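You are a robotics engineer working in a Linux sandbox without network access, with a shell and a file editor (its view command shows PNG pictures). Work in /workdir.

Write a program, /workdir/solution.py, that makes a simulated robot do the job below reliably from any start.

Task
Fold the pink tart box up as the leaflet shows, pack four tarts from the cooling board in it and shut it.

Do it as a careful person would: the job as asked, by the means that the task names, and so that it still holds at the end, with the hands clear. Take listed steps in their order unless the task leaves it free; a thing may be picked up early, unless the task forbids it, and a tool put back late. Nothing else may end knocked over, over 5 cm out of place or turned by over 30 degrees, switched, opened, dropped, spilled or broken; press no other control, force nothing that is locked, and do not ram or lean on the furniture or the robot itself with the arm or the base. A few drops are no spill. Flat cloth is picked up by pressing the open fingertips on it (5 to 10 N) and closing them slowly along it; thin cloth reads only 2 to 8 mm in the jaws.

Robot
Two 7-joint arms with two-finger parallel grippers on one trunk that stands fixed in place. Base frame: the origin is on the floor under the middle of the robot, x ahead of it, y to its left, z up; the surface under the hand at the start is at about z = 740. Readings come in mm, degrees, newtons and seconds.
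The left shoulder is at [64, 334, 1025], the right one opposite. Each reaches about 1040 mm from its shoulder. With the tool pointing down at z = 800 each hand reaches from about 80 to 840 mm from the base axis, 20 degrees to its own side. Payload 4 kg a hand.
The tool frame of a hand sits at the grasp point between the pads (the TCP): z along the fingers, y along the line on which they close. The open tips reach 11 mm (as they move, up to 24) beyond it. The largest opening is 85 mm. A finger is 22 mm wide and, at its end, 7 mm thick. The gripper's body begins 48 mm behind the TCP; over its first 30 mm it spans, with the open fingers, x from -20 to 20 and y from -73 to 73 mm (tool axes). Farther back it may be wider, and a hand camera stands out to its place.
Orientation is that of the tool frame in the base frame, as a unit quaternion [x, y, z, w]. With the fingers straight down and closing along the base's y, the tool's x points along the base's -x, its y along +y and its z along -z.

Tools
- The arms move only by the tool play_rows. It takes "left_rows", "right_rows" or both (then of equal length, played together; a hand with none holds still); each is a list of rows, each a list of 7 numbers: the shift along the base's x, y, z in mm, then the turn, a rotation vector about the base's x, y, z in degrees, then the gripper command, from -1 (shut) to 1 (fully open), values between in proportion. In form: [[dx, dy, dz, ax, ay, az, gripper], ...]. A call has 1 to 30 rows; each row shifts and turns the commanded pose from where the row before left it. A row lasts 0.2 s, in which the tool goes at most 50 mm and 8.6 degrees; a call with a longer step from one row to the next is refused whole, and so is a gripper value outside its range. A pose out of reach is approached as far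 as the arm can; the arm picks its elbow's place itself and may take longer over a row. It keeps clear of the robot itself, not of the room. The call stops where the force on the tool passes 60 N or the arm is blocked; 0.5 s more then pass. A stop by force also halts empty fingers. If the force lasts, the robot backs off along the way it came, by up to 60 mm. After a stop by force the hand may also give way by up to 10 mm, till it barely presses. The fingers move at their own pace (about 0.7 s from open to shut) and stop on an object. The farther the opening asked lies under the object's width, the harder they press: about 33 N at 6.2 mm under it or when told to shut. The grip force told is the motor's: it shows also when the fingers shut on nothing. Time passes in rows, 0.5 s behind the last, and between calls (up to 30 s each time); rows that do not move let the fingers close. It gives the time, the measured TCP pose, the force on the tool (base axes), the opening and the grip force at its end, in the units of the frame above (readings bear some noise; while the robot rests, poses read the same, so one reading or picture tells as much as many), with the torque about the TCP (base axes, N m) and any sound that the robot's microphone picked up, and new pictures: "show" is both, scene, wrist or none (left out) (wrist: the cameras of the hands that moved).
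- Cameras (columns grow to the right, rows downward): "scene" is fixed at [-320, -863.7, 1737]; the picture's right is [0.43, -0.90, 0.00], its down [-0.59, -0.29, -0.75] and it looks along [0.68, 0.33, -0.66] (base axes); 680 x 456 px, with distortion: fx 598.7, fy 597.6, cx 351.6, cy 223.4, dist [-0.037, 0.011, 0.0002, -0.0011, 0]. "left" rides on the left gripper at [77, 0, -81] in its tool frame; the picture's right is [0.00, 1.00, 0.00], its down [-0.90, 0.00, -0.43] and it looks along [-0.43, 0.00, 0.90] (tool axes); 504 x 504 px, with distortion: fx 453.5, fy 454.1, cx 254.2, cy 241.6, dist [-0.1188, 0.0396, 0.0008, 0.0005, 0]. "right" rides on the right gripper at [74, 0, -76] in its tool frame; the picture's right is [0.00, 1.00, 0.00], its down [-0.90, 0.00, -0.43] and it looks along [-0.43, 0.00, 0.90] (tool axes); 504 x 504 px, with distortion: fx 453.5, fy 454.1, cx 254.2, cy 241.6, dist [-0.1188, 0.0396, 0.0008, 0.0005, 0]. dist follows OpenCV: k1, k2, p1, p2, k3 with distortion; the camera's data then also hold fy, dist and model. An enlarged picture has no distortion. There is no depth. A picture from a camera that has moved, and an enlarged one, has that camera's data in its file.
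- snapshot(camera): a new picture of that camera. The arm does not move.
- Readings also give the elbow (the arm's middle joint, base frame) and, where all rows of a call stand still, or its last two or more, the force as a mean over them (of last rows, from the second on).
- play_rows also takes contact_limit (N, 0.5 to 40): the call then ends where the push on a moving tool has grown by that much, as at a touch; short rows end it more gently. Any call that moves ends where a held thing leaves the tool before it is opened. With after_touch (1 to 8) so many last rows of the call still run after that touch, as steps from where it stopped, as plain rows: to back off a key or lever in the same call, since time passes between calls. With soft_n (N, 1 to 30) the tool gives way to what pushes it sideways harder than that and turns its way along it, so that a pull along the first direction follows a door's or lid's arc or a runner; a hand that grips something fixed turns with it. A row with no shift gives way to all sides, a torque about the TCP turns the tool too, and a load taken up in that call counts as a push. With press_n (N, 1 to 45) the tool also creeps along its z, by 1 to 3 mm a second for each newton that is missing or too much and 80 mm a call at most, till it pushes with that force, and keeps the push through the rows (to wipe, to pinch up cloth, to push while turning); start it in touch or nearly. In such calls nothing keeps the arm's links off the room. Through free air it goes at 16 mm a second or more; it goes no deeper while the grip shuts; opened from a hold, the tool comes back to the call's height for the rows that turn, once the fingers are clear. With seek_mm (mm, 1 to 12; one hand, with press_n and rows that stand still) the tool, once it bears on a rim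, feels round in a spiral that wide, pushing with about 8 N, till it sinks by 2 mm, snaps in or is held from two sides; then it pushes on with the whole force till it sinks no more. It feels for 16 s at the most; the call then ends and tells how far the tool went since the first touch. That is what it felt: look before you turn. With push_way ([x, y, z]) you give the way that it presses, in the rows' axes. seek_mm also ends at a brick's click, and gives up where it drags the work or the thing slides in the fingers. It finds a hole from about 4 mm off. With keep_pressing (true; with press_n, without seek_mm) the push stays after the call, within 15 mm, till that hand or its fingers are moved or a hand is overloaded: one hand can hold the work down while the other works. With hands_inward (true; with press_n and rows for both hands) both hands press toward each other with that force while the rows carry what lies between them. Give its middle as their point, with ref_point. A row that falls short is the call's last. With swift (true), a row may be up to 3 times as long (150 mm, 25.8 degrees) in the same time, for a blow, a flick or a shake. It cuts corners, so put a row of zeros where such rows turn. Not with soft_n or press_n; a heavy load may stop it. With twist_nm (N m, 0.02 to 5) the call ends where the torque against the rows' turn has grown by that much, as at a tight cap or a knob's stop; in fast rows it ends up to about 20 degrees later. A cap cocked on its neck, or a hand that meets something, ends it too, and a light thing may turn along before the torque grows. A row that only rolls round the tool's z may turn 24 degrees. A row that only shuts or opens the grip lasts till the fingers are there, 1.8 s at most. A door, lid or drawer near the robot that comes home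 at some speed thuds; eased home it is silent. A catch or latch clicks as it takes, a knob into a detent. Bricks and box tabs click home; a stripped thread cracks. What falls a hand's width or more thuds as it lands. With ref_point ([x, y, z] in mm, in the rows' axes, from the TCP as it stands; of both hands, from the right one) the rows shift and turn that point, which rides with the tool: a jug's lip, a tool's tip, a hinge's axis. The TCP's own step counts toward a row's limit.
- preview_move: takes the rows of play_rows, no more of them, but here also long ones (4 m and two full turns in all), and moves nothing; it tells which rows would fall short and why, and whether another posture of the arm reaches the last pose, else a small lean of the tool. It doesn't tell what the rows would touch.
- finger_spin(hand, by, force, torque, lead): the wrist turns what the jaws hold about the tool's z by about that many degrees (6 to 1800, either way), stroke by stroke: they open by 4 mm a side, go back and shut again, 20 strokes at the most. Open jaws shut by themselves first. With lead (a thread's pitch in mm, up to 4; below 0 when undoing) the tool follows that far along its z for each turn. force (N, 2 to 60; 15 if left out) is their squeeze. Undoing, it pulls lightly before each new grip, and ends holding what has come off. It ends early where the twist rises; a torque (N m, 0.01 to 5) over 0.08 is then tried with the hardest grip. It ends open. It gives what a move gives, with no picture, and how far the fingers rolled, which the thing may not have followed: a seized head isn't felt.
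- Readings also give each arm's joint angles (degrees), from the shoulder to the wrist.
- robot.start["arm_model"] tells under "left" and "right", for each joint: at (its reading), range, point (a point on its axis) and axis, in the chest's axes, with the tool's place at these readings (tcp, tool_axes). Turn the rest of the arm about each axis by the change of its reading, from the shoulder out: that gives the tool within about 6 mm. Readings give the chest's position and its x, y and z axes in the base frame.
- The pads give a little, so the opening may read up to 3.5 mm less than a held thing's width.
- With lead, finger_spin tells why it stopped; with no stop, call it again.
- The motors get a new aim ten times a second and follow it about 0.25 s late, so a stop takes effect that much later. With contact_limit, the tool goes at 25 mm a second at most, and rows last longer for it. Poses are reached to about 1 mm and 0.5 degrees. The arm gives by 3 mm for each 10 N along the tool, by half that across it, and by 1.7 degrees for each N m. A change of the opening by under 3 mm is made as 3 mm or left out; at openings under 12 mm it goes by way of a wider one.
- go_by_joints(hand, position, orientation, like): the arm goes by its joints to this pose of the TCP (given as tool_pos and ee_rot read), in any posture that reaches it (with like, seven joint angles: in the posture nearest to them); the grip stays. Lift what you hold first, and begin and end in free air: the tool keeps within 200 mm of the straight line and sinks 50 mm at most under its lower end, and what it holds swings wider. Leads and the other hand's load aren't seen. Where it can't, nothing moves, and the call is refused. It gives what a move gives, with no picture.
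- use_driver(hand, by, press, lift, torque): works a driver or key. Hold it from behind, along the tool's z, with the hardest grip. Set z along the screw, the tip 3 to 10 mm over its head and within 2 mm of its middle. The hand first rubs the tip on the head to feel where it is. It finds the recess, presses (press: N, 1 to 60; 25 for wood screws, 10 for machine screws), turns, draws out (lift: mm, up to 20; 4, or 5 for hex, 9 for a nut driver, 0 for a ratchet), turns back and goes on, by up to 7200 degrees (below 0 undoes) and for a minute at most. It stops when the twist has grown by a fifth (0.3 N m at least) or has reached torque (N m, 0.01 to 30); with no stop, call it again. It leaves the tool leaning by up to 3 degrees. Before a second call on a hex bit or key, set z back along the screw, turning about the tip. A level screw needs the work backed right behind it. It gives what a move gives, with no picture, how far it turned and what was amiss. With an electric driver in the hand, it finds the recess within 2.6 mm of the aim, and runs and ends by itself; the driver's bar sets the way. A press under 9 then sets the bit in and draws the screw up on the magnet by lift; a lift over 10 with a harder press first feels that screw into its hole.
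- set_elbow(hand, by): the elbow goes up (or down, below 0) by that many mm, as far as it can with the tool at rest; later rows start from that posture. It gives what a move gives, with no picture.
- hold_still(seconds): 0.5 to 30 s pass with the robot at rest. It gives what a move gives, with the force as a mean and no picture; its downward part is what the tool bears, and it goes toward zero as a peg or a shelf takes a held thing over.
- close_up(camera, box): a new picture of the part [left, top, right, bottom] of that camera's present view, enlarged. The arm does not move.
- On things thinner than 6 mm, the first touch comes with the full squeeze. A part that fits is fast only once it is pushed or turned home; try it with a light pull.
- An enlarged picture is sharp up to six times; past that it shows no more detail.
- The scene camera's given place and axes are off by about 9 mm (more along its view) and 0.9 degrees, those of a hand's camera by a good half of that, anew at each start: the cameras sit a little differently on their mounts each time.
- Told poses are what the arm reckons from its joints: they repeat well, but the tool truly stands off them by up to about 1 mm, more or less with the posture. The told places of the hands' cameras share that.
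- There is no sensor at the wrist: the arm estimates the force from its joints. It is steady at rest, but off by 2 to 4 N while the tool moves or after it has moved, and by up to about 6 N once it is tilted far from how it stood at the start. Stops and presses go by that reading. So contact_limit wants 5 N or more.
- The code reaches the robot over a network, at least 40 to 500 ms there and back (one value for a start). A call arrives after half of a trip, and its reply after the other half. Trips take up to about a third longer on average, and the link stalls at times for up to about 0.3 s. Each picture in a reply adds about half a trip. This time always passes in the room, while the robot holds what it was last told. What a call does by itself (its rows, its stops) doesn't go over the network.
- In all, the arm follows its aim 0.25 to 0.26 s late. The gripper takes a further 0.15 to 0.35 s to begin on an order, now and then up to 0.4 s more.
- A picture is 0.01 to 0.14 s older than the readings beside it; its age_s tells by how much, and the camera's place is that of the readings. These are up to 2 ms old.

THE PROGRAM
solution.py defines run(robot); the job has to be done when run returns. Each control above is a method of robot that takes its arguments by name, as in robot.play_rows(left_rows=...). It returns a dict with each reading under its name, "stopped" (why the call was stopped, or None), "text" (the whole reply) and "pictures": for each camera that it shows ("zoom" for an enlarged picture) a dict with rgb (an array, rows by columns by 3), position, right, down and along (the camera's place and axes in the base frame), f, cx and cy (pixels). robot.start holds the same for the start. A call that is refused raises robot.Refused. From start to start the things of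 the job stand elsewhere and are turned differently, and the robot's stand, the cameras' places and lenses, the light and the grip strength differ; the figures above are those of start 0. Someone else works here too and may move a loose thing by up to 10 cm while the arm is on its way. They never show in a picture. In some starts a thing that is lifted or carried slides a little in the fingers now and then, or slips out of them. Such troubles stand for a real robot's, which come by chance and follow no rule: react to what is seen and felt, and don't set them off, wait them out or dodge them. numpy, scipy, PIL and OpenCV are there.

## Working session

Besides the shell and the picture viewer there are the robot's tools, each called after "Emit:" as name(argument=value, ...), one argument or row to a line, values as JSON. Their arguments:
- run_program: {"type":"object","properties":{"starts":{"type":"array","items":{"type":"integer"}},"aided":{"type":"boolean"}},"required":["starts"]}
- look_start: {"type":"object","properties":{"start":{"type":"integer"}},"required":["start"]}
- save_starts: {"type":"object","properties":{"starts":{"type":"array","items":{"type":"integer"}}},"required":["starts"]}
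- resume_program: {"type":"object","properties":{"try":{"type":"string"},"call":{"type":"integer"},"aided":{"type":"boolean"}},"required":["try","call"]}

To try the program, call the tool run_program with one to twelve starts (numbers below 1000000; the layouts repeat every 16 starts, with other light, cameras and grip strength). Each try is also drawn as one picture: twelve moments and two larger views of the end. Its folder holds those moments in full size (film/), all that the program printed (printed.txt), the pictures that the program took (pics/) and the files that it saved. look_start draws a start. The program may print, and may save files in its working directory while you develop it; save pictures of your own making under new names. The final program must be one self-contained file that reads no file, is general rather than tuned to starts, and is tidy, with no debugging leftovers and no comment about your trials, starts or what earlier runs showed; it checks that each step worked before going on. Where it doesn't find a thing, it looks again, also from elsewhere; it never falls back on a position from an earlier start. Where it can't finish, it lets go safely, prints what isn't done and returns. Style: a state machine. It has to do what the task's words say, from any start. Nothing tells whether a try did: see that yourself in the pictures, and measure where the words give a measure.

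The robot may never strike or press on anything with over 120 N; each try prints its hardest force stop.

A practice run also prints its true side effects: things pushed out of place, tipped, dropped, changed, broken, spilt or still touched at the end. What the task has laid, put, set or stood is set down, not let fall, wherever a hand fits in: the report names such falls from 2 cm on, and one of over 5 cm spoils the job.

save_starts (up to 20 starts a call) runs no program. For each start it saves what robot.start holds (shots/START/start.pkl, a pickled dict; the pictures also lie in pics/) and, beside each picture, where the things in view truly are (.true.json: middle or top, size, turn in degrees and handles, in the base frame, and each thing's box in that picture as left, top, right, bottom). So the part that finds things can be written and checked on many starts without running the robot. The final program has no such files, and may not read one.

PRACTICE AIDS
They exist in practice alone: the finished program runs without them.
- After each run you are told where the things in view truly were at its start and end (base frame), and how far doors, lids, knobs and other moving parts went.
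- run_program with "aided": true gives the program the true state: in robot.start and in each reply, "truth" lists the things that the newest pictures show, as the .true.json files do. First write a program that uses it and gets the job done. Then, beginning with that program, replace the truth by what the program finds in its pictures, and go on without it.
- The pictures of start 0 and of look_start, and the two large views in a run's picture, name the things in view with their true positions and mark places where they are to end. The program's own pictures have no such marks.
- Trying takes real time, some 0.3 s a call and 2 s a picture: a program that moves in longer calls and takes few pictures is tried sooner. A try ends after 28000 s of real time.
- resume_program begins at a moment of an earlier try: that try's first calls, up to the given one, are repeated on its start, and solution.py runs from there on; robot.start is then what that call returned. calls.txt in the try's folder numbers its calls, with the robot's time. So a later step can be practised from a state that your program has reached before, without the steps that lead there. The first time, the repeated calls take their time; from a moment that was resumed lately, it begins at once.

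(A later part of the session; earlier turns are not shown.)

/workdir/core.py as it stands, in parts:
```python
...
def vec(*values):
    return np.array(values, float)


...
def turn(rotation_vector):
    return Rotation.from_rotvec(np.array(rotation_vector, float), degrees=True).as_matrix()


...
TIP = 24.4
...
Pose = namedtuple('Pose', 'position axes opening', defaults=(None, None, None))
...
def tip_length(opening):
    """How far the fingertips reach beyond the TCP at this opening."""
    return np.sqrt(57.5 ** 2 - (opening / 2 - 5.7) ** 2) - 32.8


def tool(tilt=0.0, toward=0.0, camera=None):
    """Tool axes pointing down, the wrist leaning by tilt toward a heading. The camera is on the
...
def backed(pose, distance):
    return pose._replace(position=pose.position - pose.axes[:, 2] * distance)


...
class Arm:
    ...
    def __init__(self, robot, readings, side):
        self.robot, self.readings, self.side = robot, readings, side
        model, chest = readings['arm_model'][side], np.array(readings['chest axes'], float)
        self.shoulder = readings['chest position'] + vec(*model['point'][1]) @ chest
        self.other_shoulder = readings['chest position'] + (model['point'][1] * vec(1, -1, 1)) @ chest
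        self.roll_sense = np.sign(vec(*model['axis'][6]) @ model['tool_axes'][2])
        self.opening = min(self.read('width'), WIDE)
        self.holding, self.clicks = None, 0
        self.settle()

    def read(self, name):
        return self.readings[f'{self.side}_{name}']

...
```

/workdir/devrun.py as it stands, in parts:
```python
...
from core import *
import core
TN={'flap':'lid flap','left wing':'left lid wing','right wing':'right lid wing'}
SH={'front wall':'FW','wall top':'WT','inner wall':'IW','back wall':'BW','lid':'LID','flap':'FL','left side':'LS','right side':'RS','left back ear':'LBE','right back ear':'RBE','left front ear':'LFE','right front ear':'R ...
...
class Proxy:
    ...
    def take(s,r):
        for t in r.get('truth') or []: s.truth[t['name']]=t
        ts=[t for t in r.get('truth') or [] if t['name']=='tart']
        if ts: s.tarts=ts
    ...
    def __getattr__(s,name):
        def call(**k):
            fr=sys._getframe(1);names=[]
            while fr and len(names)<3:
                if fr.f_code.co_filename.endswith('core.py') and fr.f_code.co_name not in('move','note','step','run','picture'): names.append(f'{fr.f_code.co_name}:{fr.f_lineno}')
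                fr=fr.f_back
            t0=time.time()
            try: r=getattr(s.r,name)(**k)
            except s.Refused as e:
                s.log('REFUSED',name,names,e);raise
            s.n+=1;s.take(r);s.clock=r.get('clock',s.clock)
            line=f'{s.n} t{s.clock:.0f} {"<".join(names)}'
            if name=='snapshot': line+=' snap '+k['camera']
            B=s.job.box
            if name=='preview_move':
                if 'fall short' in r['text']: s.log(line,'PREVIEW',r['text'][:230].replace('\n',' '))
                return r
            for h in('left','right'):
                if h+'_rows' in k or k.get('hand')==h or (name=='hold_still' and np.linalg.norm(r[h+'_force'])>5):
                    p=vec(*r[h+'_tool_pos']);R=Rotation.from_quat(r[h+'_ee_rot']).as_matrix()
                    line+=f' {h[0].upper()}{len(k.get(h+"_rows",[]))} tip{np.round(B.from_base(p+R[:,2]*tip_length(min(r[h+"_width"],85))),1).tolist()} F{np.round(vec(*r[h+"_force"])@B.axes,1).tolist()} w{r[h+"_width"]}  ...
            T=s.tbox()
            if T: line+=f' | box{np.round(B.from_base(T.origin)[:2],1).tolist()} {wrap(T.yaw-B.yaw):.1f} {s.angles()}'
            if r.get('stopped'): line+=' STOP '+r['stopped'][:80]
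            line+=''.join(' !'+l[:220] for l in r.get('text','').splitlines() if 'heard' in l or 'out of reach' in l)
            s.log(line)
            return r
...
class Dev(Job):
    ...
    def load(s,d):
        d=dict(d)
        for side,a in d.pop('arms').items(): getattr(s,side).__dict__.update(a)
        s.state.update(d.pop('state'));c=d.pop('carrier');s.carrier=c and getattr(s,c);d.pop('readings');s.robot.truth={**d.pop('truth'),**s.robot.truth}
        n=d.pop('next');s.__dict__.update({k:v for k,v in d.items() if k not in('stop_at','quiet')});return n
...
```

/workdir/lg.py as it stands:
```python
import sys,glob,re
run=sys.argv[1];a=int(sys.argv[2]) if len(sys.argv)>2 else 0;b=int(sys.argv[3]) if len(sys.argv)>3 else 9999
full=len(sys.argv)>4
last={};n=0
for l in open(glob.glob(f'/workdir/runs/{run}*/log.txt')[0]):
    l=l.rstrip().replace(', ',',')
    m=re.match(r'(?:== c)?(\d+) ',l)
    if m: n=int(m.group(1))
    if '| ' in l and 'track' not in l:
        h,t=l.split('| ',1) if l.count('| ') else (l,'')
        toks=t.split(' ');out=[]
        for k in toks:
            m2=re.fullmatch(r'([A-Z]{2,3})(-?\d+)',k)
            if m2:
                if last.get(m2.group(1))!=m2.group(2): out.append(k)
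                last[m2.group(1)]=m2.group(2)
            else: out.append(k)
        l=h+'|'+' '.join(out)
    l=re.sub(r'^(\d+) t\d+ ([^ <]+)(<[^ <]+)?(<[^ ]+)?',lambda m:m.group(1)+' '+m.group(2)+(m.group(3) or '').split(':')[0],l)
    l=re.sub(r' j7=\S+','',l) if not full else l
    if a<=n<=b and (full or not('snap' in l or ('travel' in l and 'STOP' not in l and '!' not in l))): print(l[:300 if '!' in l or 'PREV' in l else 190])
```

View /workdir/v/s.png

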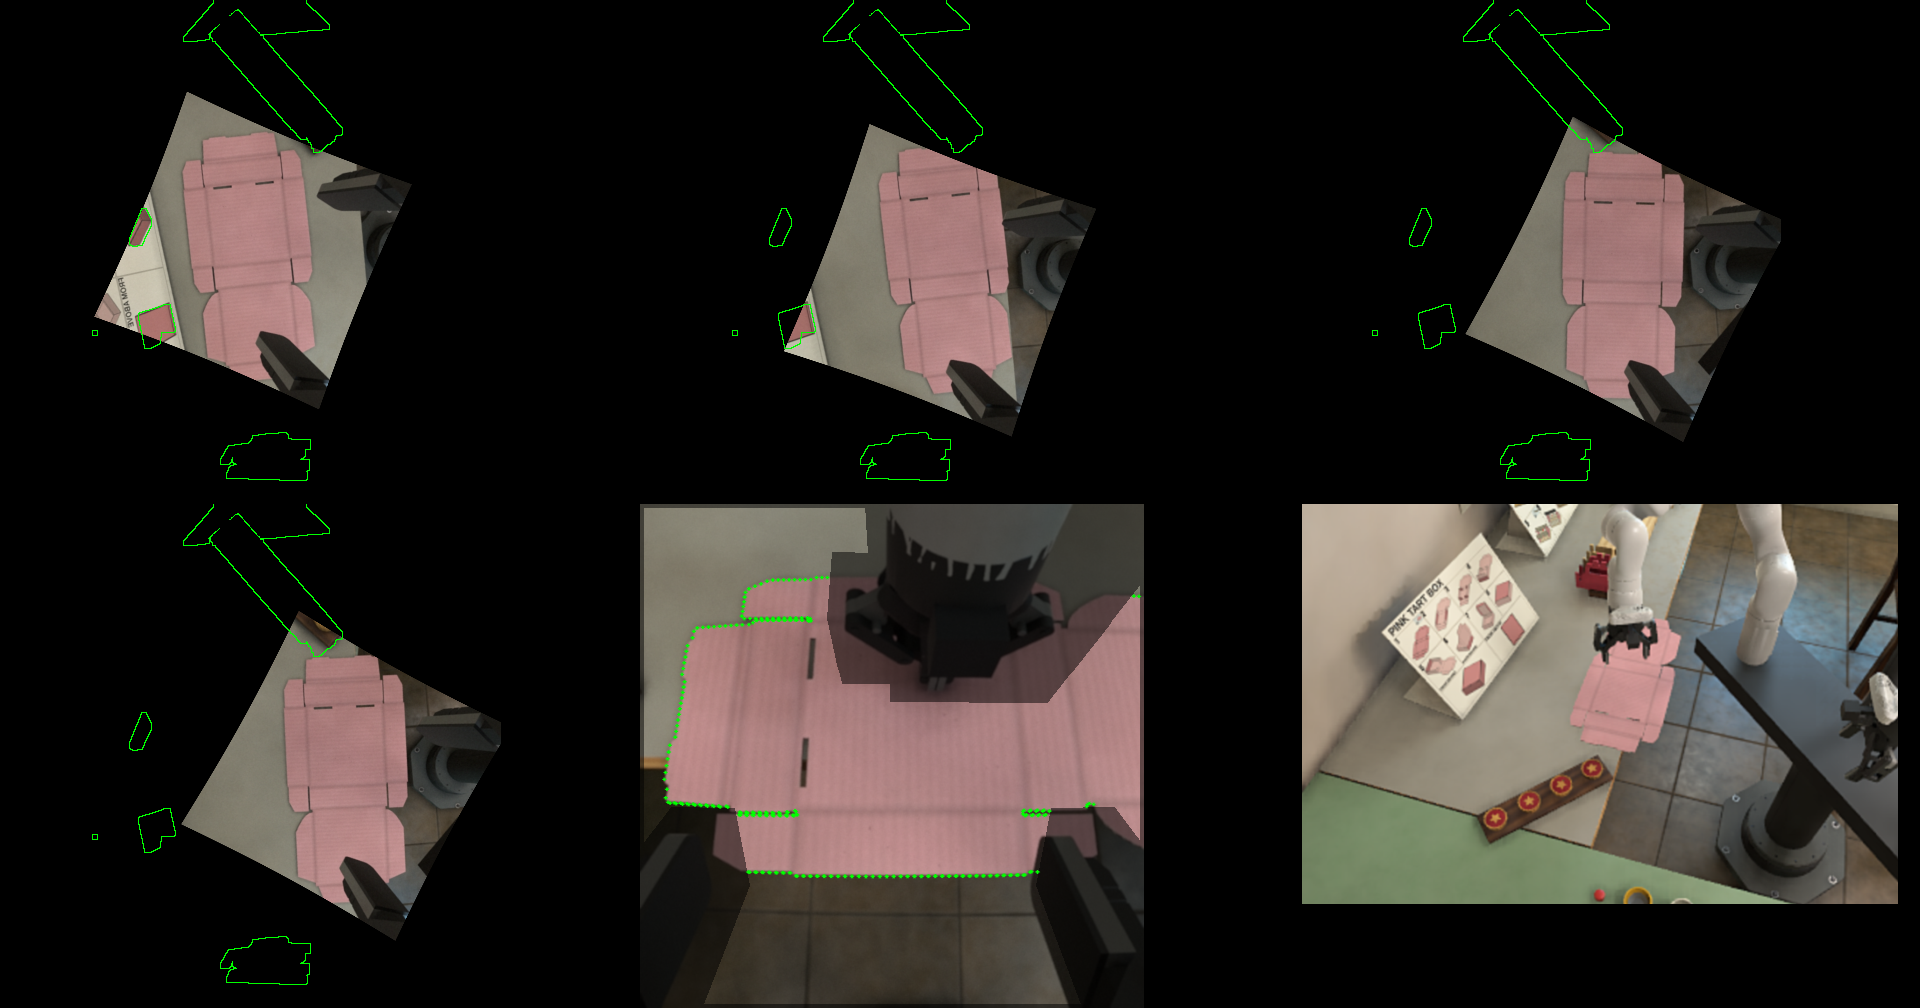

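```bash
cd /workdir && cat > clear.py <<'E'
# dev only: rough clearance between the arms
from core import *
def hand_pts(w):
    S=[];h=w/2;tip=tip_length(min(w,85))
    for back in np.arange(4,90,6):
        outer=np.interp(back,(0,37,51,88),(8+h,13+h,30+h*.8,62+h*.26))
        for y in np.arange(outer-7,max(h,0)-1 if back<60 else -1,-9):
            for s in(-1,1):
                for x in((-5,5) if back<45 else(-12,12)): S.append((x,s*y,tip-back,7))
    for z in np.arange(-85,-310,-25): S.append((0,0,z,40 if z>-160 else 44))
    S+=[(75,0,-78,18),(55,0,-90,14),(60,0,-175,22),(-48,10,-85,13),(-48,-10,-85,13),(-48,10,-115,13),(-48,-10,-115,13)]
    return np.array(S,float)
def links(start,side,q):
    m=start['arm_model'][side];P=np.array(m['point'],float);A=np.array(m['axis'],float)
    for i in range(7):
        R=turn(A[i]*(q[i]-m['at'][i]));P[i+1:]=(P[i+1:]-P[i])@R.T+P[i];A[i+1:]=A[i+1:]@R.T
    P=P+start['chest position'];S=[]
    for a,b,r in((0,1,47),(1,3,46),(3,5,42)):
        S+=[(*(P[a]+(P[b]-P[a])*t),r) for t in np.linspace(0,1,12)]
    return np.array(S)
def place(H,pos,ax): return np.c_[H[:,:3]@ax.T+pos,H[:,3]]
def gap(A,B):
    D=np.linalg.norm(A[:,None,:3]-B[None,:,:3],axis=2)-A[:,None,3]-B[None,:,3]
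    i,j=np.unravel_index(D.argmin(),D.shape);return D[i,j],i,j
def report(start,before,after,k):
    out=[];Q=lambda r,h:(vec(*r[h+'_tool_pos']),Rotation.from_quat(r[h+'_ee_rot']).as_matrix())
    H={h:hand_pts(after[h+'_width']) for h in('left','right')}
    for h,o in(('left','right'),('right','left')):
        if h+'_rows' not in k: continue
        other=place(H[o],*Q(after,o));pos,ax=Q(before,h);best=(999,)
        for n,row in enumerate(k[h+'_rows']):
            pos=pos+row[:3];ax=turn(row[3:6])@ax
            g,i,j=gap(place(H[h],pos,ax),other)
            if g<best[0]: best=(g,n,H[h][i,:3].round().astype(int).tolist(),H[o][j,:3].round().astype(int).tolist())
        if best[0]<14: out.append('HANDS %.0f row%d %s %s'%best)
        La={s:links(start,s,after[s+'_joint angles']) for s in H};Ha={s:place(H[s],*Q(after,s)) for s in H}
        g=min(gap(La[h],La[o])[0],gap(La[h],Ha[o])[0],gap(Ha[h],La[o])[0])
        if g<50: out.append('ARMS %.0f'%g)
    return out
E
python - <<'E'
s=open('devrun.py').read()
s=s.replace("import core\n","import core,clear\n")
s=s.replace("s.n+=1;s.take(r);","t1=time.process_time();s.n+=1;s.take(r);")
s=s.replace("""            if r.get('stopped'): line+=""","""            if name=='play_rows': line+=''.join(' ~'+x for x in clear.report(s.start,s.job.readings,r,k))
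            if r.get('stopped'): line+=""")
s=s.replace("r['stopped'][:80]","r['stopped'][:160]")
open('devrun.py','w').write(s)
s=open('lg.py').read()
s=s.replace("'!' not in l)","'!' not in l and '~' not in l)").replace("300 if '!' in l","300 if '~' in l or '!' in l")
open('lg.py','w').write(s)
E
python - <<'E'
from dv import *
import clear
for r in('049_start7','053_start7'):
    last=None
    for f in sorted(glob.glob(f'runs/{r}/view_*.pkl')):
        d=pickle.load(open(f,'rb'));t=sorted(x['centre'][:2] for x in d['tarts'])[:1]
        if t!=last: print(r,f[-8:-4],t)
        last=t
H=clear.hand_pts(0)
def tp(p,t,h,c=None): return backed(Pose(vec(*p),tool(t,h,c)),TIP)
def G(a,b):
    g,i,j=clear.gap(clear.place(H,a.position,a.axes),clear.place(H,b.position,b.axes));return round(g),H[i,:3].round(),H[j,:3].round()
print('side',G(tp((33,-10,27),50,0),tp((-25,20,3),0,0,180)))
for c in(180,225,270): print('front ear',c,G(tp((37,-51,17),0,0,c),tp((-3,44,9),40,15)),G(tp((-37,-51,17),0,0,c),tp((-3,44,9),40,15)))
for c in(180,135,110): print('back ear',c,G(tp((50,42,17),0,0,c),tp((-3,-42,9),40,-25)),G(tp((-50,42,17),0,0,c),tp((-3,-42,9),40,-25)))
E
```

```text
049_start7 0002 [[651.0, -232.0]]
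049_start7 0027 [[647.0, -202.0]]
049_start7 0035 [[647.0, -197.0]]
053_start7 0002 [[651.0, -232.0]]
053_start7 0027 [[648.0, -203.0]]
side (15, array([ 75.,   0., -78.]), array([ -48.,  -10., -115.]))
front ear 180 (1, array([-12.,  45., -52.]), array([ 12., -55., -64.])) (35, array([-12.,  55., -64.]), array([ 75.,   0., -78.]))
front ear 225 (25, array([  0.,   0., -85.]), array([ 12., -55., -64.])) (28, array([-48.,  10., -85.]), array([ 75.,   0., -78.]))
front ear 270 (23, array([-48., -10., -85.]), array([  0.,   0., -85.])) (28, array([-48., -10., -85.]), array([ 75.,   0., -78.]))
back ear 180 (-1, array([-12., -45., -52.]), array([ 12.,  55., -64.])) (37, array([-12., -55., -64.]), array([ 75.,   0., -78.]))
back ear 135 (19, array([-12., -34., -40.]), array([ 12.,  45., -52.])) (24, array([-48., -10., -85.]), array([ 75.,   0., -78.]))
back ear 110 (20, array([-48., -10., -85.]), array([  0.,   0., -85.])) (24, array([-48.,  10., -85.]), array([ 75.,   0., -78.]))
```

```bash
cd /workdir && wc -l src/*.py && cat src/a_base.py && cat src/c_arm.py
```

```text
  138 src/a_base.py
  362 src/b_sight.py
  267 src/c_arm.py
  131 src/d_push.py
  774 src/e_job.py
 1672 total
"""Fold the pink tart box, pack four tarts in it and shut it.

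The flat blank is pushed until its right side overhangs the table's edge. One hand then holds it
down while the other folds each panel past its place, since card springs back. A hinged model of
the blank, fitted to the hand cameras' pictures, gives its place and every fold angle, and each
state of the job checks its result with that model.

Box frame: origin on the table under the middle of the base, y toward the lid, x toward the robot,
z up. Lengths are in mm, angles in degrees and forces in N.
"""
import itertools
import re
from collections import Counter, namedtuple

import cv2
import numpy as np
from scipy.spatial.transform import Rotation


class Failure(Exception):
    """A step did not work; the state machine decides whether to try it again."""


class Astray(Failure):
    """The box has to be pushed back to its place before the step is tried again."""


# --------------------------------------------------------------------------------- geometry

def vec(*values):
    return np.array(values, float)


UP = vec(0, 0, 1)


def unit(v):
    return np.asarray(v, float) / np.linalg.norm(v)


def cos_sin(degrees):
    return np.cos(np.radians(degrees)), np.sin(np.radians(degrees))


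def heading(degrees):
    return vec(*cos_sin(degrees), 0)


def bearing(v):
    return np.degrees(np.arctan2(v[1], v[0]))


def wrap(degrees):
    return (degrees + 180) % 360 - 180


def turn(rotation_vector):
    return Rotation.from_rotvec(np.array(rotation_vector, float), degrees=True).as_matrix()


def turn_vector(matrix):
    return Rotation.from_matrix(matrix).as_rotvec(degrees=True)


class Frame:
    """A level frame, given by its origin and the heading of its x axis in the base frame."""

    def __init__(self, origin=(0, 0, 0), yaw=0):
        self.origin, self.yaw, self.axes = vec(*origin), yaw, turn(UP * yaw)

    def to_base(self, points):
        return np.asarray(points, float) @ self.axes.T + self.origin

    def from_base(self, points):
        return (np.asarray(points, float) - self.origin) @ self.axes


BASE = Frame()


# --------------------------------------------------------------------------------- the blank

CARD = 3.0
Panel = namedtuple('Panel', 'parent hinge out length outline')


def both_halves(half):
    return half + [(-x, y) for x, y in reversed(half)]


def lay_out_panels():
    """Each panel's parent, hinge point, direction away from the hinge, length and outline."""
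    def panel(parent, x, y, out, outline):
        hinge, out, outline = vec(x, y, CARD / 2), vec(*out, 0), np.array(outline, float)
        return Panel(parent, hinge, out, ((outline - hinge[:2]) @ out[:2]).max(), outline)

    def strip(parent, y, half):
        return panel(parent, 0, y, (0, np.sign(y)), both_halves(half))

    panels = {
        'base': panel(None, 0, 0, (0, 1), both_halves([(76.4, -81.5), (76.4, 81.5)])),
        'front wall': strip('base', -81.5, [(76.6, -81.5), (77.8, -88), (77.8, -124.6)]),
        'wall top': strip('front wall', -124.6, [(73.8, -124.6), (73.8, -130.8)]),
        'inner wall': strip('wall top', -130.8, [
            (73.8, -130.8), (71.3, -172.5), (59, -172.5), (57.5, -175.6), (26.5, -175.6),
            (25, -172.5)]),
        'back wall': strip('base', 81.5, [(76.4, 81.5), (76.4, 124.7)]),
        'lid': strip('back wall', 124.7, [(72, 124.7), (72, 277.7)]),
        'flap': strip('lid', 277.7, [(67.5, 277.7), (55.8, 312.6)]),
    }
    for side, sign in (('left', -1), ('right', 1)):
        def sided(parent, x, y, out, outline):
            return panel(parent, sign * x, y, (sign * out[0], out[1]),
                         [(sign * u, v) for u, v in outline])
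        wall = side + ' side'
        panels[wall] = sided('base', 76.4, 0, (1, 0), [
            (76.4, -78.2), (120, -78.2), (120, 78.2), (76.4, 78.2)])
        panels[side + ' back ear'] = sided(wall, 99, 78.2, (0, 1), [
            (79.5, 78.2), (118, 78.2), (118, 108.5), (108, 128.9), (79.5, 128.9)])
        panels[side + ' front ear'] = sided(wall, 99, -78.2, (0, -1), [
            (79.5, -78.2), (118, -78.2), (118, -115), (108, -134.5), (79.5, -134.5)])
        panels[side + ' wing'] = sided('lid', 72, 205, (1, 0), [
            (72, 130.5), (80, 132.5), (89, 139.5), (98, 151), (107.3, 170), (107.3, 257.7),
            (72, 271.2)])
    return panels


PANELS = lay_out_panels()
HINGES = [name for name in PANELS if name != 'base']


def carried_by(hinges):
    """The panels that move when these hinges turn."""
    moved = []
    for name, panel in PANELS.items():
        if name in hinges or panel.parent in moved:
            moved.append(name)
    return moved


# --------------------------------------------------------------------------------- the hands

TIP = 24.4
WRIST = 309.0
NEAREST, FARTHEST = 290.0, 690.0
COLUMN = 165.0
WIDE = 85.0
Pose = namedtuple('Pose', 'position axes opening', defaults=(None, None, None))
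PAUSE = Pose()

TIP_CORNERS = np.array([(x, y, TIP) for x in (-11, 11) for y in (-8, 8)])
FINGER_SKIN = np.array(
    [(x, side * np.interp(back, (0, 37, 51, 88), (8, 13, 30, 62)), TIP - back)
     for back in np.arange(0, 60, 0.5) for x in (-11, 11) for side in (-1, 1)]
    + [(x, y, TIP) for x in np.linspace(-11, 11, 23) for y in (-8, 8)]
    + [(x, y, TIP) for x in (-11, 11) for y in np.linspace(-8, 8, 17)])


def tip_length(opening):
    """How far the fingertips reach beyond the TCP at this opening."""
    return np.sqrt(57.5 ** 2 - (opening / 2 - 5.7) ** 2) - 32.8


def tool(tilt=0.0, toward=0.0, camera=None):
    """Tool axes pointing down, the wrist leaning by tilt toward a heading. The camera is on the
    upper side unless its heading is given."""
    c, s = cos_sin(tilt)
    z = -(heading(toward) * s + UP * c)
    x = heading(toward + 180 if camera is None else camera)
    x = unit(x - z * (x @ z))
    return np.stack([x, np.cross(z, x), z], 1)


def lowest_point(axes):
    """From the TCP to the middle of the lowest part of the shut fingertips."""
    corners = TIP_CORNERS @ axes.T
    weights = np.exp(5 * (corners[:, 2].min() - corners[:, 2]))
    return weights @ corners / weights.sum()


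def jaws(upper, lower, x, lean):
    """The pose that sets the two fingertips' corners at these (y, z) places of the plane at x,
    with the wrist leaning toward +x."""
    upper, lower = vec(x, *upper), vec(x, *lower)
    opening = np.linalg.norm(upper - lower)
    ahead = np.cross(upper - lower, (1, 0, 0)) / opening
    c, s = cos_sin(lean)
    z, camera = ahead * c - vec(s, 0, 0), -ahead * s - vec(c, 0, 0)
    axes = np.stack([camera, np.cross(z, camera), z], 1)
    return Pose((upper + lower) / 2 - axes @ vec(-11, 0, tip_length(opening)), axes, opening)


class Crease:
    """A panel that turns about a hinge point from the direction out toward the direction inward.
    No part of it lies beyond length, above top or past right."""

    def __init__(self, hinge, out, inward, length, top=np.inf, right=np.inf):
        self.hinge, self.out, self.inward = vec(*hinge), vec(*out), vec(*inward)
        self.length, self.limits = length, vec(right, np.inf, top)

    def directions(self, angle):
        c, s = cos_sin(angle)
        return c * self.out + s * self.inward, c * self.inward - s * self.out

    def touch(self, axes, angle, radius):
        """The pose in which the shut fingers lie against the outer face at this fold angle."""
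        along, normal = self.directions(angle)
        axis = np.cross(along, normal)
        corners = TIP_CORNERS @ axes.T
        weights = np.exp(corners @ normal / 2)
        position = (along * (radius - weights @ corners @ along / weights.sum())
                    - axis * (axes[:, 2] @ axis) * TIP)
        skin = position + FINGER_SKIN @ axes.T
        skin = skin[(skin @ along <= self.length) & (skin + self.hinge <= self.limits).all(1)]
        return Pose(self.hinge + position - normal * ((skin @ normal).max() + CARD / 2), axes)

    def angle_at(self, pose):
        """The fold angle to which the shut fingers push the panel in this pose."""
        skin = pose.position + FINGER_SKIN @ pose.axes.T - self.hinge
        u, v = skin @ self.out, skin @ self.inward
        radii = np.maximum(np.hypot(u, v), CARD)
        angles = np.degrees(np.arctan2(v, u) + np.arcsin(CARD / 2 / radii))
        return angles[radii <= self.length].max(initial=0)


def shifted(pose, *shift):
    return pose._replace(position=pose.position + shift)


def backed(pose, distance):
    return pose._replace(position=pose.position - pose.axes[:, 2] * distance)


def in_base(frame, pose):
    return pose._replace(position=frame.to_base(pose.position), axes=frame.axes @ pose.axes)


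class Arm:
    """One arm. Its poses are given in a level frame of the caller's choice."""

    def __init__(self, robot, readings, side):
        self.robot, self.readings, self.side = robot, readings, side
        model, chest = readings['arm_model'][side], np.array(readings['chest axes'], float)
        self.shoulder = readings['chest position'] + vec(*model['point'][1]) @ chest
        self.other_shoulder = readings['chest position'] + (model['point'][1] * vec(1, -1, 1)) @ chest
        self.roll_sense = np.sign(vec(*model['axis'][6]) @ model['tool_axes'][2])
        self.opening = min(self.read('width'), WIDE)
        self.holding, self.clicks = None, 0
        self.settle()

    def read(self, name):
        return self.readings[f'{self.side}_{name}']

    def pose(self, frame=BASE):
        """The measured pose."""
        axes = Rotation.from_quat(self.read('ee_rot')).as_matrix()
        return Pose(frame.from_base(self.read('tool_pos')), frame.axes.T @ axes, self.read('width'))

    def force(self, frame):
        return vec(*self.read('force')) @ frame.axes

    def settle(self):
        """Count further rows from the measured pose; right only in free air or after a stop."""
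        self.position, self.axes, _ = self.pose()

    def note(self, reply):
        self.readings.update(reply)
        self.clicks += ''.join(re.findall('heard:.*', reply['text'])).count('click')
        return reply

    def wait(self, seconds):
        self.note(self.robot.hold_still(seconds=seconds))

    def strain(self, frame, poses, farthest=FARTHEST):
        """By how much the wrist would be too near to the shoulder, too far from it or too near to
        the other arm's column."""
        wrists = frame.to_base([backed(pose, WRIST).position for pose in poses])
        spans = np.linalg.norm(wrists - self.shoulder, axis=1)
        gaps = np.linalg.norm((wrists - self.other_shoulder)[:, :2], axis=1)
        return max(NEAREST - spans.min(), spans.max() - farthest, COLUMN - gaps.min(), 0)

    def homeward(self, frame, point):
        """The heading from a point toward the shoulder."""
        return bearing(frame.from_base(self.shoulder) - point)

    def stance(self, frame, points, tilts, headings, camera=None):
        """Tool axes with which the fingertips reach all these points. The tilts and the headings
        of the lean are each given as (wanted, least, most)."""
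        def cost(lean):
            axes = tool(*lean, camera)
            poses = [backed(Pose(vec(*point), axes), TIP) for point in points]
            return (abs(lean[0] - tilts[0]) + 0.4 * abs(lean[1] - headings[0])
                    + 3 * self.strain(frame, poses))

        leans = itertools.product(np.arange(tilts[1], tilts[2] + 1, 2),
                                  np.arange(headings[1], headings[2] + 1, 5))
        return tool(*min([(tilts[0], headings[0]), *leans], key=cost), camera)

    def rows_to(self, goals):
        """The rows that lead from the commanded pose through these base frame poses."""
        starts = [Pose(self.position, self.axes), *goals]
        rows = [[*(goal.position - start.position), *turn_vector(goal.axes @ start.axes.T),
                 np.clip(goal.opening / 42.6 - 1, -1, 1)] for start, goal in zip(starts, goals)]
        return {self.side + '_rows': np.array(rows).tolist()}

    def move(self, frame, way, step=45.0, swing=8.0, **options):
        """Go through these poses in straight rows. Returns whether a touch ended the move."""
        self.holding = None
        goals, (position, axes, opening) = [], (self.position, self.axes, self.opening)
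        for pose in way:
            shift = np.zeros(3) if pose.position is None else frame.to_base(pose.position) - position
            spin = np.zeros(3) if pose.axes is None else turn_vector(frame.axes @ pose.axes @ axes.T)
            opening = opening if pose.opening is None else pose.opening
            count = int(max(np.linalg.norm(shift) / step, np.linalg.norm(spin) / swing) - 1e-6) + 1
            goals += [Pose(position + shift * k / count, turn(spin * k / count) @ axes, opening)
                      for k in range(1, count + 1)]
            position, axes, _ = goals[-1]
        rows, done = self.rows_to(goals[:30]), min(len(goals), 30)
        reply = self.note(self.robot.play_rows(**rows, **options))
        self.position, self.axes, self.opening = goals[done - 1]
        stop = reply['stopped'] or ''
        short = any('out of reach' in key for key in reply)
        if stop or short:
            self.settle()
        if 'left the tool' in stop:
            done = int(re.search(r'row (\d+)', stop).group(1))
        elif 'as much as was asked' in stop:
            return True
        elif stop or short:
            raise Failure(f'the {self.side} arm stopped: {stop or "out of reach"}')
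        return bool(goals[done:]) and self.move(BASE, goals[done:], step, swing, **options)

    def roll_of(self, pose):
        """The tool's roll from where its camera faces away from the shoulder."""
        out = backed(pose, WRIST).position - self.shoulder
        across = np.cross(UP, out) @ pose.axes
        return np.degrees(np.arctan2(-across[0], -across[1]))

    def route(self, frame, goal):
        """Base frame poses from here to the goal that roll the way which keeps the last joint in
        its range, and that pass round the shoulder."""
        self.settle()
        start, end = Pose(self.position, self.axes), in_base(frame, goal)
        normal = np.cross(start.axes[:, 2], end.axes[:, 2])
        sine = np.linalg.norm(normal) + 1e-12
        tilt = normal / sine * np.degrees(np.arctan2(sine, start.axes[:, 2] @ end.axes[:, 2]))
        twist = turn_vector((turn(tilt) @ start.axes).T @ end.axes)[2]
        joint = self.roll_sense * self.read('joint angles')[6]
        needed = self.roll_of(end) - joint - wrap(self.roll_of(start) - joint)
        twist = needed + wrap(twist - needed)
        shift = end.position - start.position
        count = int(max(np.hypot(twist, np.linalg.norm(tilt)) / 7.9, np.linalg.norm(shift) / 44)) + 1
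        way = []
        for share in np.arange(1, count + 1) / count:
            pose = Pose(start.position + shift * share,
                        turn(tilt * share) @ start.axes @ turn(UP * twist * share), goal.opening)
            out = backed(pose, WRIST).position - self.shoulder
            lack = max(265 - np.linalg.norm(out), 0) * (share < 1)
            way.append(shifted(pose, *(unit(out * (1, 1, 0)) * lack)))
        return way

    def travel(self, frame, goal):
        """Go through free air."""
        for attempt in range(3):
            try:
                self.move(BASE, self.route(frame, goal) + [PAUSE])
                return self.settle()
            except Failure as failure:
                if attempt == 2 or 'out of reach' not in str(failure):
                    raise

    def reaches(self, frame, way):
        """Whether the arm could travel to the first pose and go on through the others."""
        goals = self.route(frame, way[0])[::-2][::-1] + [in_base(frame, pose) for pose in way[1:]]
        rows = self.rows_to([goal._replace(opening=self.opening) for goal in goals[:30]])
        return 'fall short' not in self.robot.preview_move(**rows)['text']

    def turn_wrist_over(self):
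        """Change to the other set of wrist angles that gives the same pose."""
        *upper, swivel, bend, roll = self.read('joint angles')
        self.note(self.robot.go_by_joints(
            hand=self.side, position=self.read('tool_pos'), orientation=self.read('ee_rot'),
            like=[*upper, wrap(swivel + 180), -bend, wrap(roll + 180)]))
        self.settle()

    def rise(self, frame, height):
        """Lift the tool straight up to this height, if it is lower."""
        self.settle()
        here = self.pose(frame)
        if here.position[2] < height - 1:
            lift = height - here.position[2]
            self.move(frame, [shifted(Pose(here.position), 0, 0, dz) for dz in (min(8, lift), lift)])
            self.settle()

    def outline(self, whole):
        """Corners of boxes that enclose the fingers, or the whole hand, in the base frame."""
        position, axes, opening = self.pose()
        half, tip = opening / 2, tip_length(opening) + 2
        boxes = [((-13, 13), (sign * (half - 2), sign * (half + 15)), (tip - 45, tip))
                 for sign in (-1, 1)]
        boxes += [((-20, 20), (sign * half, sign * 75), (-50, tip - 38)) for sign in (-1, 1)]
        if whole:
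            boxes += [((-22, 22), (-75, 75), (-90, -35)), ((-60, 42), (-42, 42), (-170, -70)),
                      ((40, 92), (-20, 20), (-110, -62)), ((-50, 80), (-50, 50), (-230, -140))]
        return [np.array(list(itertools.product(*box)), float) @ axes.T + position for box in boxes]
```

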